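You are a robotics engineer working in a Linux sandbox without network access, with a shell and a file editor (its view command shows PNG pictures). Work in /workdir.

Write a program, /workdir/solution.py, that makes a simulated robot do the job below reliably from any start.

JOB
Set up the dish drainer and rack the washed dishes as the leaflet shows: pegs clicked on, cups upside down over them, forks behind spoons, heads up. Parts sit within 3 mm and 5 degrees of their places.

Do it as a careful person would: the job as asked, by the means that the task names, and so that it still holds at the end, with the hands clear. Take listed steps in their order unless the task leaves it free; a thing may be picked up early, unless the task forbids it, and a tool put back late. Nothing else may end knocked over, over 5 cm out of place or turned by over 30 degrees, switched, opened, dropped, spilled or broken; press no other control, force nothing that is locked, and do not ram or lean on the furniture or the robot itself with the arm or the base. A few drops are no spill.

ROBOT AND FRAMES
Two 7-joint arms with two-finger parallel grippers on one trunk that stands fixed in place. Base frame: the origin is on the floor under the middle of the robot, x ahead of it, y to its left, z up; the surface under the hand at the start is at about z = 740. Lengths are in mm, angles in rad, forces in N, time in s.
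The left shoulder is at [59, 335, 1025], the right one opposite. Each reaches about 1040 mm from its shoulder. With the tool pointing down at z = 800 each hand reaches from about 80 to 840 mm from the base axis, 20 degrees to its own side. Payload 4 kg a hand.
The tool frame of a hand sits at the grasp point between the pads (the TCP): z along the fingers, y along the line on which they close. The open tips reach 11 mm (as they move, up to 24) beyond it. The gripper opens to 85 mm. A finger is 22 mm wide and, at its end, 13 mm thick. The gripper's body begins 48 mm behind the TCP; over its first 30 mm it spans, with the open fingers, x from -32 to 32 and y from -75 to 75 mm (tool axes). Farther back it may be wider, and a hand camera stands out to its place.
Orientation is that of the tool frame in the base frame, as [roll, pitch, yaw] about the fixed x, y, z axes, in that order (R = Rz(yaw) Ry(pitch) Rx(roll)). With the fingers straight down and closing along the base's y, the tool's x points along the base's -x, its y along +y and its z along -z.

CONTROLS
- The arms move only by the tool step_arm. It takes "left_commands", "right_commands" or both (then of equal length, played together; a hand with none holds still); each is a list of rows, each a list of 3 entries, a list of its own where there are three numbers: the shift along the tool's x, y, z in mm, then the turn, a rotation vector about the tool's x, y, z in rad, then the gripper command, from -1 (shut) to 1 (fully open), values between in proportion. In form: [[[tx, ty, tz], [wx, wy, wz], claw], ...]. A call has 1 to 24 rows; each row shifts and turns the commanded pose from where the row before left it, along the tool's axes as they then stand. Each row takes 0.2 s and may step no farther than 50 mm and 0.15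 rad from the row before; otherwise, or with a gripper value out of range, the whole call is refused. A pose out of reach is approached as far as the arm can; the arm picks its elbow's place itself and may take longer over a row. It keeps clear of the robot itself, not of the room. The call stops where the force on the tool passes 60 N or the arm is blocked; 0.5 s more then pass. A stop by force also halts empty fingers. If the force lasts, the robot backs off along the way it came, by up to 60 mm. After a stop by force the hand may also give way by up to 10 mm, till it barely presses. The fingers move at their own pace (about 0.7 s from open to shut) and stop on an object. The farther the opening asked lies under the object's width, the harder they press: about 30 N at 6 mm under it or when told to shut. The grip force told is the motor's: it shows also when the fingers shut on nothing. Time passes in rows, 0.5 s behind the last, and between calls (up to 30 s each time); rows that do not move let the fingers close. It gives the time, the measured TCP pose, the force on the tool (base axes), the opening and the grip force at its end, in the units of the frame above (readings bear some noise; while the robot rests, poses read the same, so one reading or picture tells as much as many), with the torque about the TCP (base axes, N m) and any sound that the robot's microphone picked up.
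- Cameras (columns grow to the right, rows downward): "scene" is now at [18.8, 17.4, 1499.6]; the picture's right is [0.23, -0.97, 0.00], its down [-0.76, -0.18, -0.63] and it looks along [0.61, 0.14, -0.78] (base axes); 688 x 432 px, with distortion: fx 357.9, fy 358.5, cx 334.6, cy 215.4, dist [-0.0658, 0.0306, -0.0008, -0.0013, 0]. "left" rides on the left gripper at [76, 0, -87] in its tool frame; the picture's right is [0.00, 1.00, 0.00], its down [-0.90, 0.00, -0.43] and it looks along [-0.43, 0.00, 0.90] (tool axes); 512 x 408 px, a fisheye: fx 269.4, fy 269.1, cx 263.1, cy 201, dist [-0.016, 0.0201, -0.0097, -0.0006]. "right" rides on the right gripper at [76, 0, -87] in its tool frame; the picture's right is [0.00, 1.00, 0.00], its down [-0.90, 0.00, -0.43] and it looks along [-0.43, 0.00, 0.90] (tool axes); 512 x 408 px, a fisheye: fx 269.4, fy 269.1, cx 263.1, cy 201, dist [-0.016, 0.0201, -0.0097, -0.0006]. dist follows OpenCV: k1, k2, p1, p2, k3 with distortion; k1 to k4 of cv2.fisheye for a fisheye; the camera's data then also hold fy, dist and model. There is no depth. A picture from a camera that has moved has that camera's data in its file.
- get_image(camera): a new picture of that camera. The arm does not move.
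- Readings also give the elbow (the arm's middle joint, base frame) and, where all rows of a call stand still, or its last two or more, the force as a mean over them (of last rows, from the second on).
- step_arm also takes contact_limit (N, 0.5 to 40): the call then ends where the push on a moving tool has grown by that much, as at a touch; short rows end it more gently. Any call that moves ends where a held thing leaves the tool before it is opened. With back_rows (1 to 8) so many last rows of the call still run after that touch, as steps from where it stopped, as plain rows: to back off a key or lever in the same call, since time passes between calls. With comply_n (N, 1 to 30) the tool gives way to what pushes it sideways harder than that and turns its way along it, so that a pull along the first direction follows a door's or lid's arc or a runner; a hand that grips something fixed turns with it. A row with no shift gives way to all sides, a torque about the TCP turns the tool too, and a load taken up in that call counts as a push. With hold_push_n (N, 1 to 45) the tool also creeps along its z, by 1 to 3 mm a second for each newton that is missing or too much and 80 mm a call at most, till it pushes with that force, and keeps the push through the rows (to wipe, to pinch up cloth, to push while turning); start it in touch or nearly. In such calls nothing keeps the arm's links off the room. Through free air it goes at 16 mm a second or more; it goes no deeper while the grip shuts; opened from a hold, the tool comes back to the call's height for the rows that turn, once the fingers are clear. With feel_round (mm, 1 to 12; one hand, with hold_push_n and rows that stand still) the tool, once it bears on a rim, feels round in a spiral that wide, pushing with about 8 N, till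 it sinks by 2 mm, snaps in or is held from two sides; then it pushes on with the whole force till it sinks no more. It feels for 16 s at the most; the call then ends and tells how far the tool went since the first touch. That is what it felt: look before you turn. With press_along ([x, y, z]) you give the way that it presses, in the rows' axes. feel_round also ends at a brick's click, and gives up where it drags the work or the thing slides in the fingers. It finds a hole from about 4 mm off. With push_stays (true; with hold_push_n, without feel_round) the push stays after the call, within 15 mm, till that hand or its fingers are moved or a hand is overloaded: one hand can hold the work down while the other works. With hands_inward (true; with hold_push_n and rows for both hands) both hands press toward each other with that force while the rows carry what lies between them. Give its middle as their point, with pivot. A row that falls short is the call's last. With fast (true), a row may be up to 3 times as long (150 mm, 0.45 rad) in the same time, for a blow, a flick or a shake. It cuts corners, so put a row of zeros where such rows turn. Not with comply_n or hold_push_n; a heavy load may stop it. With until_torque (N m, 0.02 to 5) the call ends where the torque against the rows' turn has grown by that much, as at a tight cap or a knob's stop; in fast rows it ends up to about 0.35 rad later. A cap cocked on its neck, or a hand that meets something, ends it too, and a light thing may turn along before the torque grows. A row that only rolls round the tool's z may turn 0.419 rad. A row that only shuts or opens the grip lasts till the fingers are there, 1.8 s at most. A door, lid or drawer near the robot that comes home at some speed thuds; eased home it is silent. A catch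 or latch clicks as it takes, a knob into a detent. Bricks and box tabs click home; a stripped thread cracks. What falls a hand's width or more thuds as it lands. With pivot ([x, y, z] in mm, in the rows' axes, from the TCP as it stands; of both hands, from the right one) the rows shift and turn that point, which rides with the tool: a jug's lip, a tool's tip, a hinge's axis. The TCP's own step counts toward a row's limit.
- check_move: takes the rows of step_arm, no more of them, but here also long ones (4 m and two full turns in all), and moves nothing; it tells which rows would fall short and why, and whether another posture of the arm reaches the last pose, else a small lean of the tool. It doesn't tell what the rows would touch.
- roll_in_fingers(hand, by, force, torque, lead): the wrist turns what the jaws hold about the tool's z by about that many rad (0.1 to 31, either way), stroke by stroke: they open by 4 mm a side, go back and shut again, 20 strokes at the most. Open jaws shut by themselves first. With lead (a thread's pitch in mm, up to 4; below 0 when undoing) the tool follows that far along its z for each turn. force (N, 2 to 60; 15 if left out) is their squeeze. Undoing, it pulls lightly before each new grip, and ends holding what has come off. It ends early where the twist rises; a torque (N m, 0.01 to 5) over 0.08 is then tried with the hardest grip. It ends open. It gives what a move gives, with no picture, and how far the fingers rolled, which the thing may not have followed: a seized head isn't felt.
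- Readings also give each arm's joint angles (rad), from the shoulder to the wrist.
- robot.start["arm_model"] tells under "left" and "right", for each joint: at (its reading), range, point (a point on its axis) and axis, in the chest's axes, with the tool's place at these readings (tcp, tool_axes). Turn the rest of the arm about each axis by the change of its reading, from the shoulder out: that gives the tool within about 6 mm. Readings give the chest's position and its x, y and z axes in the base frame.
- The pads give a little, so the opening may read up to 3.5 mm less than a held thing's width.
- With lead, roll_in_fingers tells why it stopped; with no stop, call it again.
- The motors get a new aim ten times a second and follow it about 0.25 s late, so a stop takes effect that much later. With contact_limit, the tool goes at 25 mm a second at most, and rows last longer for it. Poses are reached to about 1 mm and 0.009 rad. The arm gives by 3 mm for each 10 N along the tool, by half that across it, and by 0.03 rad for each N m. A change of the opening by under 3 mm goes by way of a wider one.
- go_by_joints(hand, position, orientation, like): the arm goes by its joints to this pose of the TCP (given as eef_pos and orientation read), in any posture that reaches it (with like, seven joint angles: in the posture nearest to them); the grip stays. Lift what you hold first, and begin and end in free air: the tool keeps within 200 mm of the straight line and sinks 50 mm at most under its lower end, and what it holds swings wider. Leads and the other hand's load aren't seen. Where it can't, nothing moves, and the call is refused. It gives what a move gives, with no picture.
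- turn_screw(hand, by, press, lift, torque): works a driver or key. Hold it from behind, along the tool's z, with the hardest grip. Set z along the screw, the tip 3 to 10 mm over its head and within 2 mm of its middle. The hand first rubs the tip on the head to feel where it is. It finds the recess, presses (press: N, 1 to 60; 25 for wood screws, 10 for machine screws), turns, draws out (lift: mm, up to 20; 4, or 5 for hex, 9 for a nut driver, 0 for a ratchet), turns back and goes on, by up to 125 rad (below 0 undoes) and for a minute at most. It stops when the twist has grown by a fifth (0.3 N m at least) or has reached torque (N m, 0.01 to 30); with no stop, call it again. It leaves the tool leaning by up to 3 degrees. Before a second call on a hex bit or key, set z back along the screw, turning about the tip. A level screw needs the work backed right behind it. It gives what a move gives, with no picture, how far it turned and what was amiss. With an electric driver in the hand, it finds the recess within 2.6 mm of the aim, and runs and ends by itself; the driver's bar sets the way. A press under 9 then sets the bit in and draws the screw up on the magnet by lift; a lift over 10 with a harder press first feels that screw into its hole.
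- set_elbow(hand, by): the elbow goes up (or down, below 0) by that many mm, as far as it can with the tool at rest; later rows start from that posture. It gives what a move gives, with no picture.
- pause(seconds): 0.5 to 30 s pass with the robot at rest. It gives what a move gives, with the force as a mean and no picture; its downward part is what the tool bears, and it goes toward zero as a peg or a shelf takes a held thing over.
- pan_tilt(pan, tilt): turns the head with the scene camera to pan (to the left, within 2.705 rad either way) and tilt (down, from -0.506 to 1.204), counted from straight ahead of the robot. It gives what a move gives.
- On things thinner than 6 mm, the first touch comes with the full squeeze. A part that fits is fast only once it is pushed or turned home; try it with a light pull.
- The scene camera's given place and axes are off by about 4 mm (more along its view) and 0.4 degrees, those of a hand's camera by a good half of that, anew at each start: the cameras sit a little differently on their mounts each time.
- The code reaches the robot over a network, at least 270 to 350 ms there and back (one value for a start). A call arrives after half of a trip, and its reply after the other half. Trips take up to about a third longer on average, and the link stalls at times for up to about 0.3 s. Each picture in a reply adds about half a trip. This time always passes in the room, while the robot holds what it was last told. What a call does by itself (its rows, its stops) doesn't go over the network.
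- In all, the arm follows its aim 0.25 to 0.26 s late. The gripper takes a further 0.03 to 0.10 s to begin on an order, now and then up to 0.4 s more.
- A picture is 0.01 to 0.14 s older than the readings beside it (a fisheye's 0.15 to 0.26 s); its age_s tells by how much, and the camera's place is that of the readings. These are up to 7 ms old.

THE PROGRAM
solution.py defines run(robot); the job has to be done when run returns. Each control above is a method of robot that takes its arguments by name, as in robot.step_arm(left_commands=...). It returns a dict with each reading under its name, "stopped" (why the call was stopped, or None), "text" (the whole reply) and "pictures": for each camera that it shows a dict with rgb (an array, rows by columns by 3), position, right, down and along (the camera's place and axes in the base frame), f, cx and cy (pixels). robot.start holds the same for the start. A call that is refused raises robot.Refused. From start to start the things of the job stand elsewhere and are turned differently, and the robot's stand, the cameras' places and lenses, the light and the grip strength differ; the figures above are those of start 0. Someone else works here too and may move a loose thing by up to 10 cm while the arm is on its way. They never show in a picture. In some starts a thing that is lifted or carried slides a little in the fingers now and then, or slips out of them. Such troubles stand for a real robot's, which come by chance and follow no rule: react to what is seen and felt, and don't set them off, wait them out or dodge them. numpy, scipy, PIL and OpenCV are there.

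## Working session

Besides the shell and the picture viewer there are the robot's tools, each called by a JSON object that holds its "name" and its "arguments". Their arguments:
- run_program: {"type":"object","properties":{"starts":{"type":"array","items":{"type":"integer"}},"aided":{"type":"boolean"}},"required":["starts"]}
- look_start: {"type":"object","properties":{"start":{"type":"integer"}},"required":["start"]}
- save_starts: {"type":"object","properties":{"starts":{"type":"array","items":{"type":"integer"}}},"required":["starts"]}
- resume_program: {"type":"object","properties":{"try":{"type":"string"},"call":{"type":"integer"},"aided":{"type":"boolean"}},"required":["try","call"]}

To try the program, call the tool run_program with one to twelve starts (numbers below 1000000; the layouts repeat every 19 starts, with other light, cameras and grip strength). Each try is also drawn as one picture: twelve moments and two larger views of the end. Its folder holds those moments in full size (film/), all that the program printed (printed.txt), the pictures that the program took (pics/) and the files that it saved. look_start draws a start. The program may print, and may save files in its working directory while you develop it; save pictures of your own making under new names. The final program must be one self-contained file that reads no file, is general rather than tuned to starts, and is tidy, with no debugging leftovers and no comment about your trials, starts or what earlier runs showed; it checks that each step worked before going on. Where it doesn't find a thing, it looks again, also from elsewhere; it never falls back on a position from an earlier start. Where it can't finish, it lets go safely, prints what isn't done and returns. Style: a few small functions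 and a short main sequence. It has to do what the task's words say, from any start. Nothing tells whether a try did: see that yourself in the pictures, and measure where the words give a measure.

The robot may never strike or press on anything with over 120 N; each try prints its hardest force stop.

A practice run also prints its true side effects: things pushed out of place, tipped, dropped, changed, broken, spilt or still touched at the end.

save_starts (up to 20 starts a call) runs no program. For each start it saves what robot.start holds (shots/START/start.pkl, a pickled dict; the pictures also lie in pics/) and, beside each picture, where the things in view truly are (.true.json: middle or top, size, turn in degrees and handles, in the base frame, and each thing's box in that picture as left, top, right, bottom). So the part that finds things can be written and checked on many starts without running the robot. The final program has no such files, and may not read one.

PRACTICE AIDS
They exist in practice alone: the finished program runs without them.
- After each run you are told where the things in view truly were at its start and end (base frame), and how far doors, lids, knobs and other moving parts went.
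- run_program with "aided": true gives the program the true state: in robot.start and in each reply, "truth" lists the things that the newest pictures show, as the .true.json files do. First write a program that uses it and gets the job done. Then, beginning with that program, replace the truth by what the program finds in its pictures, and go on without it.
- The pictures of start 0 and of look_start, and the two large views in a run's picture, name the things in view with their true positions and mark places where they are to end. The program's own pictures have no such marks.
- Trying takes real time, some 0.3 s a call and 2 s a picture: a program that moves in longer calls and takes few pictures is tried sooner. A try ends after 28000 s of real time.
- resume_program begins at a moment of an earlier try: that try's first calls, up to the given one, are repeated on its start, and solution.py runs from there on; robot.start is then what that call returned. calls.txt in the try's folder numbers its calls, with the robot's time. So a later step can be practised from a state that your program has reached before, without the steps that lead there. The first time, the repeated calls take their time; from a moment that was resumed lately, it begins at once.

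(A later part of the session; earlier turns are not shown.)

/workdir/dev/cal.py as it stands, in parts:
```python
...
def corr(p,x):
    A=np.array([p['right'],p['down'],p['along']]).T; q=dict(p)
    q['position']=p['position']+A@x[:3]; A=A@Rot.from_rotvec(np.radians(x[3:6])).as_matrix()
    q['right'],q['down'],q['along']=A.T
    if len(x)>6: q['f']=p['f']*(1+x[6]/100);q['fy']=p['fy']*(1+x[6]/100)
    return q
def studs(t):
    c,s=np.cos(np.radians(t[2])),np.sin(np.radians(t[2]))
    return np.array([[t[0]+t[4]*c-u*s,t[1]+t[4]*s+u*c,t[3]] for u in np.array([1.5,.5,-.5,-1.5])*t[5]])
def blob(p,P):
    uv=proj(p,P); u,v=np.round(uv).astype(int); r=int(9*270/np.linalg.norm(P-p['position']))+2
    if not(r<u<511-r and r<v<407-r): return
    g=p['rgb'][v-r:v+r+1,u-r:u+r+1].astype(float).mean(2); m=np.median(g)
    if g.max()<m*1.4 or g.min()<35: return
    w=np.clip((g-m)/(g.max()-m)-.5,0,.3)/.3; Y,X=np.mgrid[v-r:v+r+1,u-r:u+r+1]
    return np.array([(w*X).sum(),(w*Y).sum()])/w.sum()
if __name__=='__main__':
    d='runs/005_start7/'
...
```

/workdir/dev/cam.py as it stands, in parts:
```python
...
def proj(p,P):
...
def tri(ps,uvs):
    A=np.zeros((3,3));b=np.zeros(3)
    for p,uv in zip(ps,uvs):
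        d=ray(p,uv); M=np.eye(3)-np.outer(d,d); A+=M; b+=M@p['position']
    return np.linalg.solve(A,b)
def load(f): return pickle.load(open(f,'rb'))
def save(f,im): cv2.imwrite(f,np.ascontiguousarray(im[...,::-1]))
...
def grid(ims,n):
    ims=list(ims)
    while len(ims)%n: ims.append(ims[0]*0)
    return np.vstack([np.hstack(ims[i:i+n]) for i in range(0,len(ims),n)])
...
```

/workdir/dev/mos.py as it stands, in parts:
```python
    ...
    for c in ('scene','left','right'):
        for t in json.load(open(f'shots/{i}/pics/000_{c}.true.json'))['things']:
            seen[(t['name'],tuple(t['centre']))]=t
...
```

```bash
cd /workdir; python3 -c "
import sys,glob;sys.path.insert(0,'dev')
from cal import *
np.set_printoptions(suppress=True,linewidth=150)
N=np.array([[0,1,0],[-.9026,0,-.4305],[-.4305,0,.9026]]).T
for n in 'tl0 tl1 tl2 tl3 tl4 tl5 tl6 tl7 r0 r1 r2 r3 g0 p0 p1 hand85 hand60 hand40 hand0 h0 h1 h2 c0 f0 f1 own85 own60 own0'.split():
    p=load('runs/005_start7/'+n+'.pkl')
    print(n,(p['R'].T@(p['position']-p['tcp'])).round(1), np.degrees(Rot.from_matrix(p['R'].T@np.array([p['right'],p['down'],p['along']]).T@N.T).as_rotvec()).round(2))
for i in range(8):
  d=load(f'shots/{i}/start.pkl')
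  for s in ('left','right'):
    p=d['pictures'][s];R=Rot.from_euler('xyz',d[s+'_orientation']).as_matrix()
    print(i,s,(R.T@(p['position']-d[s+'_eef_pos'])).round(1), np.degrees(Rot.from_matrix(R.T@np.array([p['right'],p['down'],p['along']]).T@N.T).as_rotvec()).round(2),p['f'],p['cx'],p['cy'],p['rgb'].shape,d['pictures']['scene']['rgb'].shape)
"
```

```text
tl0 [ 76.3   0.8 -86. ] [ 0.11 -0.03 -0.03]
tl1 [ 76.3   0.7 -86.5] [ 0.14  0.05 -0.01]
tl2 [ 75.1   0.8 -86.5] [-0.03  0.02 -0.03]
tl3 [ 76.4  -0.9 -87.4] [ 0.06  0.04 -0.06]
tl4 [ 74.8  -0.9 -86.6] [-0.1   0.02 -0.05]
tl5 [ 76.6   0.7 -86.6] [0.11 0.02 0.  ]
tl6 [ 76.7   0.7 -86.3] [ 0.1  -0.03 -0.03]
tl7 [ 75.9   0.8 -86.2] [0.06 0.03 0.05]
r0 [ 76.6   0.6 -86.7] [ 0.1   0.   -0.02]
r1 [ 75.4   0.6 -86.2] [0.04 0.05 0.12]
r2 [ 74.8   0.9 -86.7] [ 0.01  0.07 -0.02]
r3 [ 76.2  -0.6 -86.2] [-0.02 -0.11  0.04]
g0 [ 76.1  -0.9 -86.2] [ 0.04 -0.03  0.01]
p0 [ 76.8   0.7 -86.3] [ 0.07 -0.07 -0.01]
p1 [ 75.1   0.2 -86.2] [-0.06  0.07  0.01]
hand85 [ 76.1  -0.5 -86.9] [-0.05 -0.04  0.03]
hand60 [ 76.2  -0.5 -86.8] [-0.05 -0.04  0.03]
hand40 [ 76.2  -0.5 -86.8] [-0.05 -0.04  0.03]
hand0 [ 76.2  -0.5 -86.8] [-0.05 -0.04  0.03]
h0 [ 75.3   0.2 -87.2] [ 0.09  0.08 -0.02]
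h1 [ 75.2   0.2 -86.8] [ 0.05  0.   -0.08]
h2 [ 75.    0.2 -87. ] [0.02 0.02 0.03]
c0 [ 75.    0.3 -86.4] [ 0.11  0.07 -0.04]
f0 [ 75.    0.2 -87.8] [ 0.06  0.04 -0.01]
f1 [ 75.1   0.5 -86.5] [0.12 0.03 0.02]
own85 [ 75.3  -0.7 -87.2] [ 0.02  0.07 -0.01]
own60 [ 75.3  -0.8 -87.2] [-0.03  0.08  0.02]
own0 [ 75.3  -0.8 -87.2] [-0.03  0.05 -0.03]
0 left [ 76.4   0.8 -86.4] [-0.02 -0.01  0.05] 269.4 263.1 201.0 (408, 512, 3) (432, 688, 3)
0 right [ 75.   -0.2 -86.3] [-0.1   0.    0.04] 269.4 263.1 201.0 (408, 512, 3) (432, 688, 3)
1 left [ 76.1   1.2 -86.6] [ 0.06  0.06 -0.02] 269.4 263.1 201.0 (408, 512, 3) (432, 688, 3)
1 right [ 74.8  -0.2 -86.8] [ 0.02  0.14 -0.02] 269.4 263.1 201.0 (408, 512, 3) (432, 688, 3)
2 left [ 75.5  -1.1 -86.4] [0.04 0.04 0.03] 269.4 263.1 201.0 (408, 512, 3) (432, 688, 3)
2 right [ 76.3   0.1 -87.1] [0.06 0.1  0.04] 269.4 263.1 201.0 (408, 512, 3) (432, 688, 3)
3 left [ 76.7  -0.4 -86.2] [0.02 0.03 0.03] 269.4 263.1 201.0 (408, 512, 3) (432, 688, 3)
3 right [ 75.4   0.7 -86.5] [0.1  0.07 0.07] 269.4 263.1 201.0 (408, 512, 3) (432, 688, 3)
4 left [ 76.6  -0.7 -86.6] [ 0.08 -0.04 -0.08] 269.4 263.1 201.0 (408, 512, 3) (432, 688, 3)
4 right [ 75.5   0.8 -86.7] [ 0.04 -0.06 -0.02] 269.4 263.1 201.0 (408, 512, 3) (432, 688, 3)
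5 left [ 74.9   0.1 -86.3] [ 0.11 -0.01 -0.04] 269.4 263.1 201.0 (408, 512, 3) (432, 688, 3)
5 right [ 76.3  -0.4 -86.4] [ 0.1  -0.03 -0.05] 269.4 263.1 201.0 (408, 512, 3) (432, 688, 3)
6 left [ 74.9  -0.4 -86.6] [-0.01 -0.07 -0.03] 269.4 263.1 201.0 (408, 512, 3) (432, 688, 3)
6 right [ 76.2  -0.1 -86.9] [ 0.01 -0.02 -0.  ] 269.4 263.1 201.0 (408, 512, 3) (432, 688, 3)
7 left [ 74.7  -0.9 -86.4] [-0.03 -0.01 -0.09] 269.4 263.1 201.0 (408, 512, 3) (432, 688, 3)
7 right [ 76.2  -0.3 -86.7] [-0.09 -0.02 -0.09] 269.4 263.1 201.0 (408, 512, 3) (432, 688, 3)
```

```bash
cd /workdir; python3 -c "
import sys,glob;sys.path.insert(0,'dev')
from cal import *
np.set_printoptions(suppress=True,linewidth=150)
N=np.array([[0,1,0],[-.9026,0,-.4305],[-.4305,0,.9026]]).T
for run,names in (('005','tl0 tl1 tl2 tl3 tl4 tl6 tl7 r0 r2 r3 g0 p0 p1 hand85 handside2 h0 h1 c0 f0 own85'),('003','a b c d e f g h i j'),('004','l0 l2 l3 l7 p0 h0 c0 c2 c3')):
  for n in names.split():
    p=load(f'runs/{run}_start7/'+n+'.pkl'); R=np.array([p['right'],p['down'],p['along']]).T@N.T
    print(run,n,p['tcp'].round(),(p['position']-R@[75.6,0,-86.7]-p['tcp']).round(1), np.degrees(Rot.from_matrix(R@p['R'].T).as_rotvec()).round(2))
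d='runs/005_start7/'
for mode in (0,1):
    ps=[load(d+n+'.pkl') for n in 'tl0 tl1 tl2 tl3 tl4 tl5 tl6 tl7 r1 g0'.split()]
    if mode:
        for p in ps:
            p['position']=p['tcp']+p['R']@[75.6,0,-86.7]; p['right'],p['down'],p['along']=(p['R']@N).T
    t0=np.array([491,30,-1.5,752,-62,80.])
    obs=[(p,i,blob(p,P)) for p in ps for i,P in enumerate(studs(t0))]; obs=[o for o in obs if o[2] is not None]
    def res(x):
        t=np.r_[x[:4],-62,x[4]]; S=studs(t)
        return np.r_[np.concatenate([proj(corr(p,x[5:]),S[i])-uv for p,i,uv in obs]),x[5:8]/10,x[8:11]/1,x[11:]*1]
    r=least_squares(res,np.r_[t0[:4],80,np.zeros(6)],loss='soft_l1',f_scale=.3)
    print(len(obs),r.x.round(2),np.sqrt(np.mean(r.fun[:2*len(obs)]**2)))
"
```

```text
005 tl0 [400.  31. 901.] [ 0.6 -0.7 -0.7] [0.11 0.03 0.03]
005 tl1 [450.  30. 861.] [ 0.8 -0.5  0.1] [ 0.13 -0.05  0.06]
005 tl2 [480. -41. 879.] [ 0.9 -0.5 -0.3] [ 0.02 -0.03  0.03]
005 tl3 [480. 100. 879.] [ 1.  -0.9  0.6] [-0.04 -0.06  0.06]
005 tl4 [520.  30. 880.] [ 0.9 -0.5 -0.2] [0.09 0.04 0.05]
005 tl6 [470. -60. 820.] [ 1.1 -0.6 -0.4] [0.1  0.03 0.03]
005 tl7 [380.  -9. 790.] [ 0.6 -0.7 -0.2] [ 0.08 -0.03  0.01]
005 r0 [240. 118. 841.] [ 1.  -0.5 -0. ] [ 0.1  -0.    0.02]
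005 r2 [300.  60. 860.] [ 0.9 -0.6 -0.4] [0.07 0.01 0.03]
005 r3 [300. 160. 860.] [ 0.7 -0.6 -0.2] [ 0.11  0.01 -0.05]
005 g0 [291.  20. 819.] [ 1.  -0.6 -0.1] [ 0.03 -0.04  0.01]
005 p0 [470. 309. 831.] [ 1.1 -0.6 -0.3] [0.07 0.07 0.01]
005 p1 [460. 540. 790.] [ 0.6 -0.3 -0.2] [ 0.06 -0.06  0.04]
005 hand85 [ 450. -130. 1139.] [ 0.5 -0.3  0.4] [ 0.04  0.03 -0.05]
005 handside2 [ 451. -230. 1140.] [ 0.9 -0.4 -0.2] [ 0.07 -0.01 -0.04]
005 h0 [ 600. -200.  900.] [-0.3  0.1  0.3] [ 0.03 -0.1   0.05]
005 h1 [ 565. -180.  860.] [-0.5  0.   0.1] [ 0.04 -0.03  0.08]
005 c0 [ 440. -250.  860.] [-0.5 -0.2 -0.4] [ 0.11 -0.07  0.04]
005 f0 [ 290. -350.  830.] [-0.6 -0.1  1. ] [ 0.06 -0.04  0.01]
005 own85 [ 450. -101. 1000.] [-0.7 -0.4 -0.2] [ 0.07 -0.01  0.02]
003 a [561. 131. 961.] [ 0.4 -0.7 -0.5] [ 0.12 -0.09 -0.03]
003 b [622. 130. 960.] [-0.4 -1.1 -0.3] [ 0.01 -0.06 -0.1 ]
003 c [627. 209. 990.] [ 0.8  0.1 -0.5] [0.08 0.05 0.17]
003 d [632.  52. 986.] [ 1.2 -1.8  0.3] [-0.11 -0.16 -0.21]
003 e [621.  52. 902.] [ 0.3 -0.1 -0.5] [0.13 0.1  0.04]
003 f [620. 209. 900.] [ 0.4 -0.9 -0.7] [0.2  0.08 0.08]
003 g [480. 100. 862.] [ 0.8 -0.7  0.1] [ 0.02 -0.1  -0.02]
003 h [480. -28. 861.] [ 1.  -0.6  0.3] [ 0.06 -0.03  0.  ]
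003 i [312. 115. 880.] [ 0.9 -0.6 -0.4] [0.   0.01 0.03]
003 j [308. -20. 838.] [ 1.1 -0.8  0. ] [-0.19 -0.13 -0.01]
004 l0 [712. 164. 858.] [ 0.5 -1.2 -0.5] [0.06 0.04 0.05]
004 l2 [726. -24. 850.] [ 0.5 -0.8 -0.8] [0.07 0.04 0.07]
004 l3 [750. 237. 935.] [ 0.5 -1.  -0.6] [ 0.06  0.04 -0.04]
004 l7 [ 832.  -54. 1011.] [ 0.6 -0.7 -0.5] [0.05 0.04 0.07]
004 p0 [559. 307. 851.] [ 0.6 -0.5 -0. ] [ 0.06 -0.03 -0.01]
004 h0 [ 622. -244.  919.] [-0.8  0.3 -0.1] [ 0.11 -0.    0.04]
004 c0 [ 492. -235.  875.] [-0.6  0.   0.1] [ 0.03 -0.05  0.07]
004 c2 [ 311. -342.  841.] [-0.7 -0.1 -0.1] [0.08 0.05 0.01]
004 c3 [ 330. -274.  825.] [-0.6  0.2 -0.6] [ 0.14 -0.03  0.03]
33 [487.58  29.6   -1.57 756.66  80.03   0.56  -1.31  -5.23  -0.05  -0.05   0.11] 0.21988426357404162
33 [486.78  30.05  -1.66 757.4   79.97   0.88  -1.73  -5.65  -0.2   -0.15   0.16] 0.2237596893167941
```

```bash
cd /workdir; cat > dev/meas.py <<'E'
from cal import *
np.set_printoptions(suppress=True,linewidth=150)
XL=[0.56,-1.31,-5.23,-0.05,-0.05,0.11]
def P(n,x=XL,d='runs/005_start7/'): return corr(load(d+n+'.pkl'),np.array(x))
def rect(p,O,a,b,ra,rb,res,step=10,gain=1.3):
    "image x along a, image y along -b"
    A,B=np.meshgrid(np.arange(ra[0],ra[1],res),np.arange(rb[1],rb[0],-res))
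    uv=proj(p,np.array(O,float)+A[...,None]*np.array(a,float)+B[...,None]*np.array(b,float)).astype(np.float32)
    im=np.clip(cv2.remap(p['rgb'],uv[...,0],uv[...,1],cv2.INTER_CUBIC)*gain,0,255).astype('u1')
    for s in range(int(np.ceil(ra[0]/step))*step,ra[1],step):
        for t in range(int(np.ceil(rb[0]/step))*step,rb[1],step):
            cv2.circle(im,(int(round((s-ra[0])/res)),int(round((rb[1]-t)/res))),1,(255,0,0) if s and t else (255,255,0),-1)
    return im
E
python3 -c "
import sys;sys.path.insert(0,'dev')
from meas import *
Ps={n:P(n) for n in 'tl5 tl6 tl7 r1'.split()}
names=['tl5','tl6','tl7','r1']
def px(n,x,y):
    i=names.index(n); x-=768*(i%2); y-=612*(i//2)
    return ((x+.5)/1.5-.5,(y+.5)/1.5-.5)
def T(l): return tri([Ps[a[0]] for a in l],[px(*a) for a in l]).round(1)
c,s=np.cos(np.radians(-1.57)),np.sin(np.radians(-1.57)); O=np.array([491,29.5,0]); M=np.array([[c,s,0],[-s,c,0],[0,0,1]])
for nm,l in dict(rackfr_br=[('tl5',567,60),('tl6',950,67),('tl7',334,682)],rackfr_fr=[('tl5',551,252),('tl6',962,254),('tl7',320,781)],rackfr_fl=[('tl5',199,247),('tl7',89,801)],hold_bl=[('tl5',637,89),('tl6',998,74),('tl7',378,674)],hold_fl=[('tl5',616,246),('tl6',1004,243),('tl7',372,757)],hold_fr=[('tl6',1298,247),('tl7',595,770)],hold_fl_floor=[('tl5',602,235),('tl7',372,772)]).items():
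    print(nm,(M@(T(l)-O)).round(1))
ims=[rect(P(n),[491,29.5,z],-M[1],M[0],(-175,175),(-120,120),.46) for n,z in (('tl3',746),('tl2',746))]
ims+=[rect(P(n),[491,29.5,z],-M[1],M[0],(-175,175),(-120,120),.46) for n,z in (('tl3',762),('tl2',762))]
save('out/a.png',grid(ims,2))
"
```

```text
rackfr_br [ 89.9  -1.1 751.4]
rackfr_fr [  7.6  -2.4 752.8]
rackfr_fl [  7.2 150.2 751.9]
hold_bl [ 82.2 -28.6 762.8]
hold_fl [ 15.2 -28.3 762.4]
hold_fr [  16.2 -143.9  763. ]
hold_fl_floor [ 16.1 -28.7 748.5]
```

View /workdir/out/a.png

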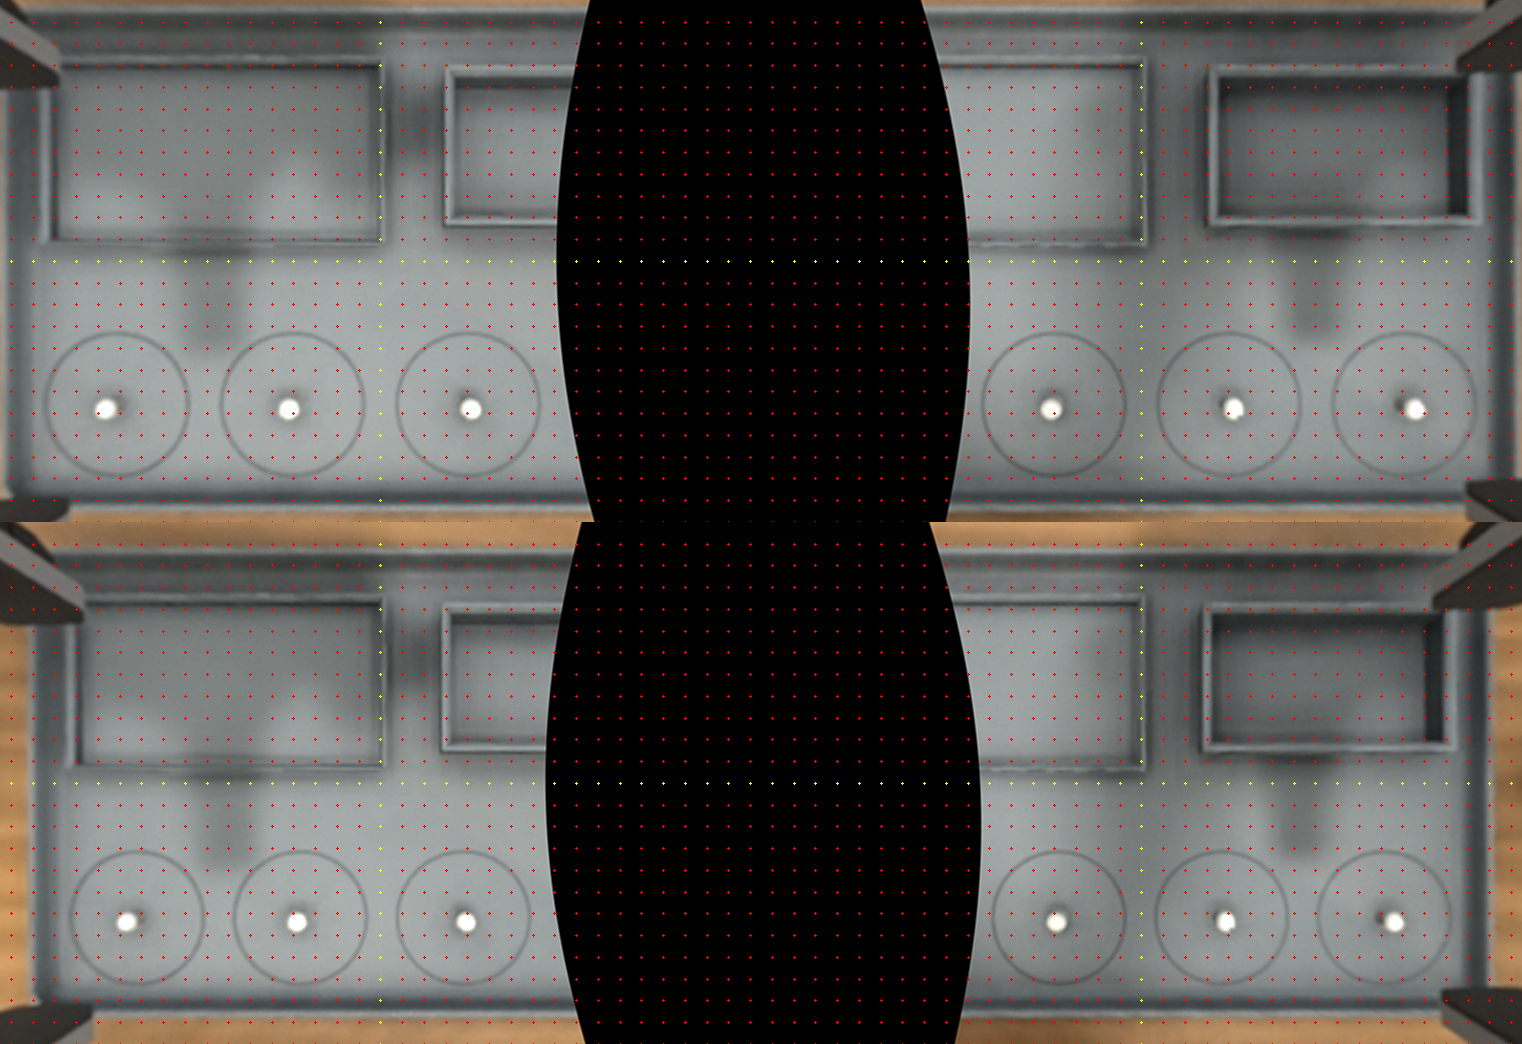

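```bash
cd /workdir; cat > dev/m2.py <<'E'
from meas import *
d='runs/005_start7/'
# right camera calibration from holder corners + studs
t=np.array([491,29.5,-1.57,756.7,-65.4,80.])
ps=[load(d+n+'.pkl') for n in 'h0 h1 h2 c0 f0'.split()]+[load('runs/004_start7/'+n+'.pkl') for n in ('h0','h1','c0','c1')]
obs=[(p,i,blob(p,Q)) for p in ps for i,Q in enumerate(studs(t))]; obs=[o for o in obs if o[2] is not None]
def res(x):
    S=studs(t)
    return np.r_[np.concatenate([proj(corr(p,x),S[i])-uv for p,i,uv in obs]),x[:3]/10,x[3:]/.6]
r=least_squares(res,np.zeros(6),loss='soft_l1',f_scale=.3); XR=r.x; print(len(obs),XR.round(2),r.fun.round(1))
def side(p,c,ra,rb,res,step=10):
    v=np.r_[c,0]-p['position'];v[2]=0;v/=np.linalg.norm(v)
    return rect(p,np.r_[c,740],[v[1],-v[0],0],[0,0,1],ra,rb,res,step)
g=P('g0'); r3=P('r3'); 
tops=[tri([P('g0'),P('r1')],[(291,854-816),((1487-768+.5)/1.5,(1010-612)/1.5)])]
print('peg foot',onz(g,(287,77),742), 'top',tri([g,P('j',d='runs/003_start7/')],[(292,33),(511-(1387-768)/1.5,407-(955-612)/1.5)]))
a=side(g,[275,-125],(-30,30),(-15,75),.18,5)
c=P('c3',XR,'runs/004_start7/')
b=side(c,[486,-427],(-45,45),(-10,80),.18,5)
e=side(P('c1',XR,'runs/004_start7/'),[483,-302],(-45,45),(-25,95),.24,5)
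top=np.hstack([a[:500],b[:500],e[:500]])
f=rect(P('f1',XR),[332,-329,760],[np.cos(.052),np.sin(.052),0],[-np.sin(.052),np.cos(.052),0],(-85,85),(-60,20),.16,5)
k=rect(P('r1'),[300,130,752],[0,-1,0],[1,0,0],(-85,85),(-60,60),.16,5)
W=top.shape[1]
pad=lambda im:np.pad(im,((0,0),(0,W-im.shape[1]),(0,0)))
save('out/a.png',np.vstack([top,pad(f),pad(k)]))
E
python3 dev/m2.py
```

```text
8 [ 4.46 -0.2   0.82 -0.09 -0.23  0.02] [ 0.3  0.3  0.2 -0.   0.3 -0.3 -0.3 -0.1 -0.3 -0.4 -0.1 -0.  -0.7  0.5  0.2  0.2  0.4 -0.   0.1 -0.2 -0.4  0. ]
peg foot [ 271.71898544 -121.25173262  742.        ] top [ 272.53086083 -124.39123309  795.85436538]
```

View /workdir/out/a.png

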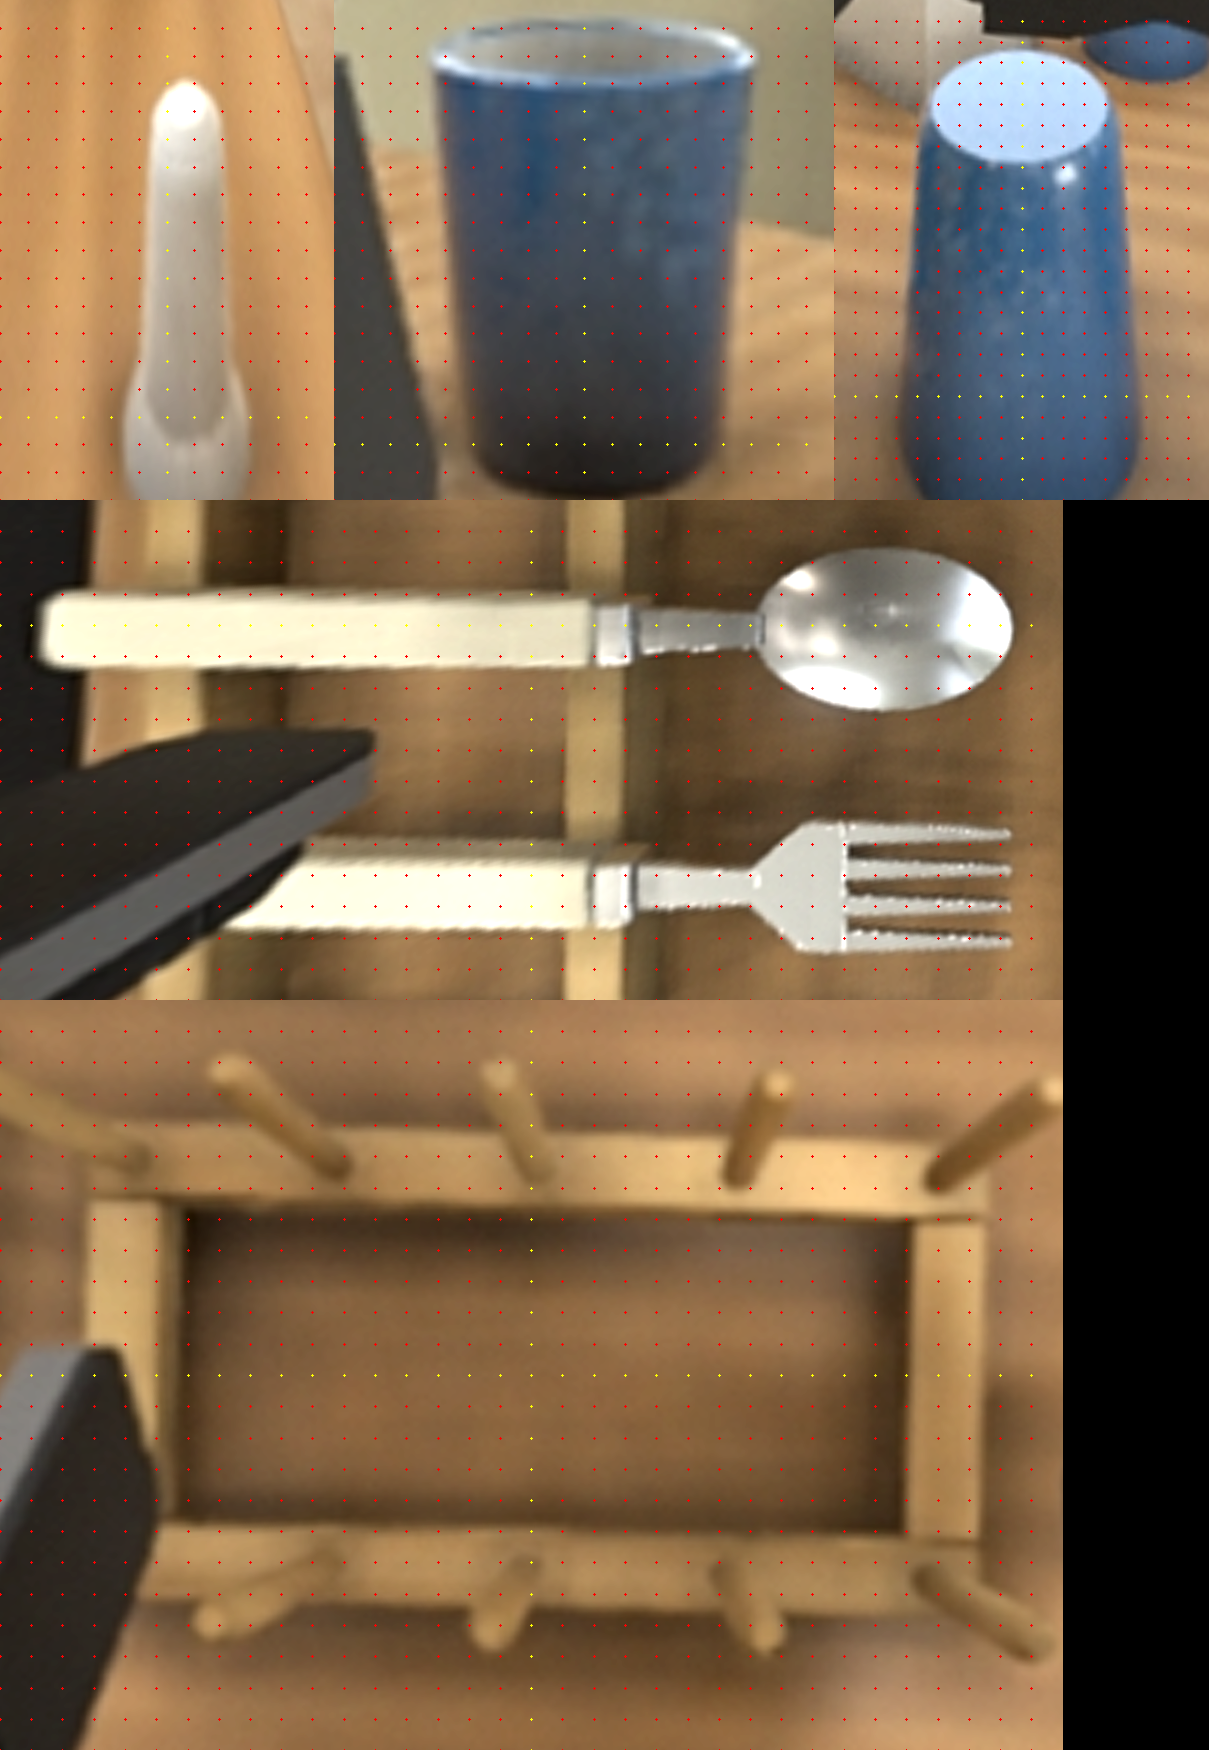

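```bash
cd /workdir
cat > dev/m3.py <<'E'
from meas import *
d='runs/005_start7/'
o=load(d+'own85.pkl'); T,R=o['tcp'],o['R']
ims=[rect(P(n),T+R[:,0]*11+[1.4,-.6,0],R[:,2],R[:,1],(-130,35),(-85,85),.33,10,2.5) for n in ('hand85','hand40','hand0')]
a=rect(P('handside'),T,R[:,2],R[:,1],(-200,40),(-100,70),.33,10,2)
b=rect(P('handtop2'),T+R[:,0]*40,R[:,2],R[:,1],(-330,-75),(-85,85),.33,10,1.3)
top=np.hstack(ims); bot=np.hstack([a,b]); W=max(top.shape[1],bot.shape[1])
pad=lambda im:np.pad(im,((0,0),(0,W-im.shape[1]),(0,0)))
save('out/a.png',np.vstack([pad(top),pad(bot)]))
E
python3 dev/m3.py
```

```text
(no output)
```

View /workdir/out/a.png

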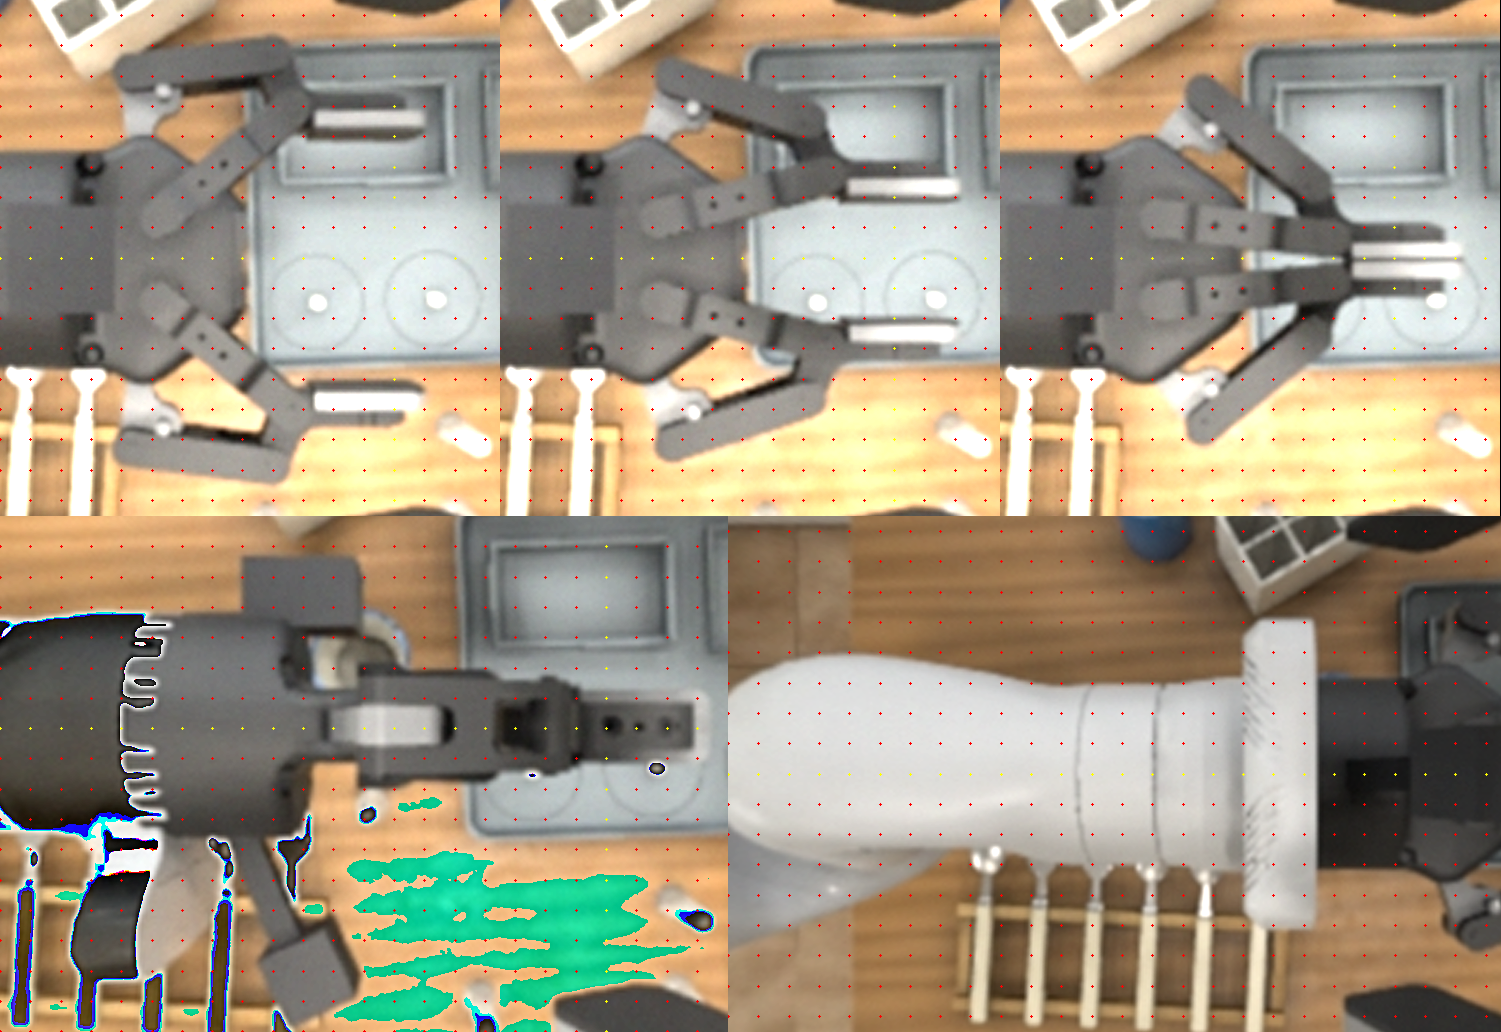

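```bash
cd /workdir
cat > dev/col.py <<'E'
from cam import *
import json
np.set_printoptions(suppress=True,linewidth=170,precision=2)
def things(i):
    seen={}
    for c in ('scene','left','right'):
        for t in json.load(open(f'shots/{i}/pics/000_{c}.true.json'))['things']: seen[(t['name'],tuple(t['centre']))]=t
    return list(seen.values())
if __name__=='__main__':
  rows=[];ims=[]
  for i in range(19):
    d=load(f'shots/{i}/start.pkl')
    for cam in ('scene','left','right'):
        p=d['pictures'][cam]; im=cv2.GaussianBlur(p['rgb'].astype('f4'),(0,0),.7)+4
        a=np.log(im[...,0]/im[...,2]); b=np.log(im[...,1]/np.sqrt(im[...,0]*im[...,2])); l=im.mean(2)
        wood=(a>.6)&(l>50); ref=np.array([np.median(x[wood]) for x in (a,b,l)])
        X,Y=np.meshgrid(np.arange(400,900,10.),np.arange(-400,500,10.)); uv=proj(p,np.stack([X,Y,X*0+740],-1)).reshape(-1,2).astype(int); uv=uv[(uv[:,0]>0)&(uv[:,1]>0)&(uv[:,0]<im.shape[1])&(uv[:,1]<im.shape[0])]
        w=wood[uv[:,1],uv[:,0]]; ref=np.array([np.median(x[uv[w,1],uv[w,0]]) for x in (a,b,l)])
        if cam=='scene': print(i,ref,end=' | ')
        if cam=='scene' and i in(0,1,14,3) or (cam=='left' and i in (0,14)):
            v=np.stack([(ref[0]-a)*150+60,(b-ref[1])*1500+100,l/ref[2]*100],-1); v=np.clip(v,0,255).astype('u1')
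            v=v[100:330,100:580] if cam=='scene' else v[70:300,20:500]
            ims+= [np.repeat(v[...,k:k+1],3,2) for k in range(3)]
  save('out/a.png',grid(ims,3))
E
python3 dev/col.py
```

```text
0 [ 0.63  0.04 79.12] | 1 [ 0.64  0.09 97.92] | 2 [ 0.66  0.07 86.41] | 3 [ 0.62  0.07 70.57] | 4 [  0.63   0.05 100.4 ] | 5 [ 0.64  0.05 96.71] | 6 [ 0.66  0.1  61.41] | 7 [ 0.68  0.06 85.73] | 8 [ 0.66  0.07 77.09] | 9 [ 0.64  0.07 87.03] | 10 [ 0.64  0.06 96.94] | 11 [ 0.63  0.08 84.28] | 12 [ 0.65  0.06 85.41] | 13 [ 0.64  0.07 96.47] | 14 [ 0.62  0.05 78.85] | 15 [ 0.64  0.07 99.65] | 16 [ 0.64  0.04 82.75] | 17 [ 0.7   0.05 93.94] | 18 [ 0.65  0.05 92.89] | 
```

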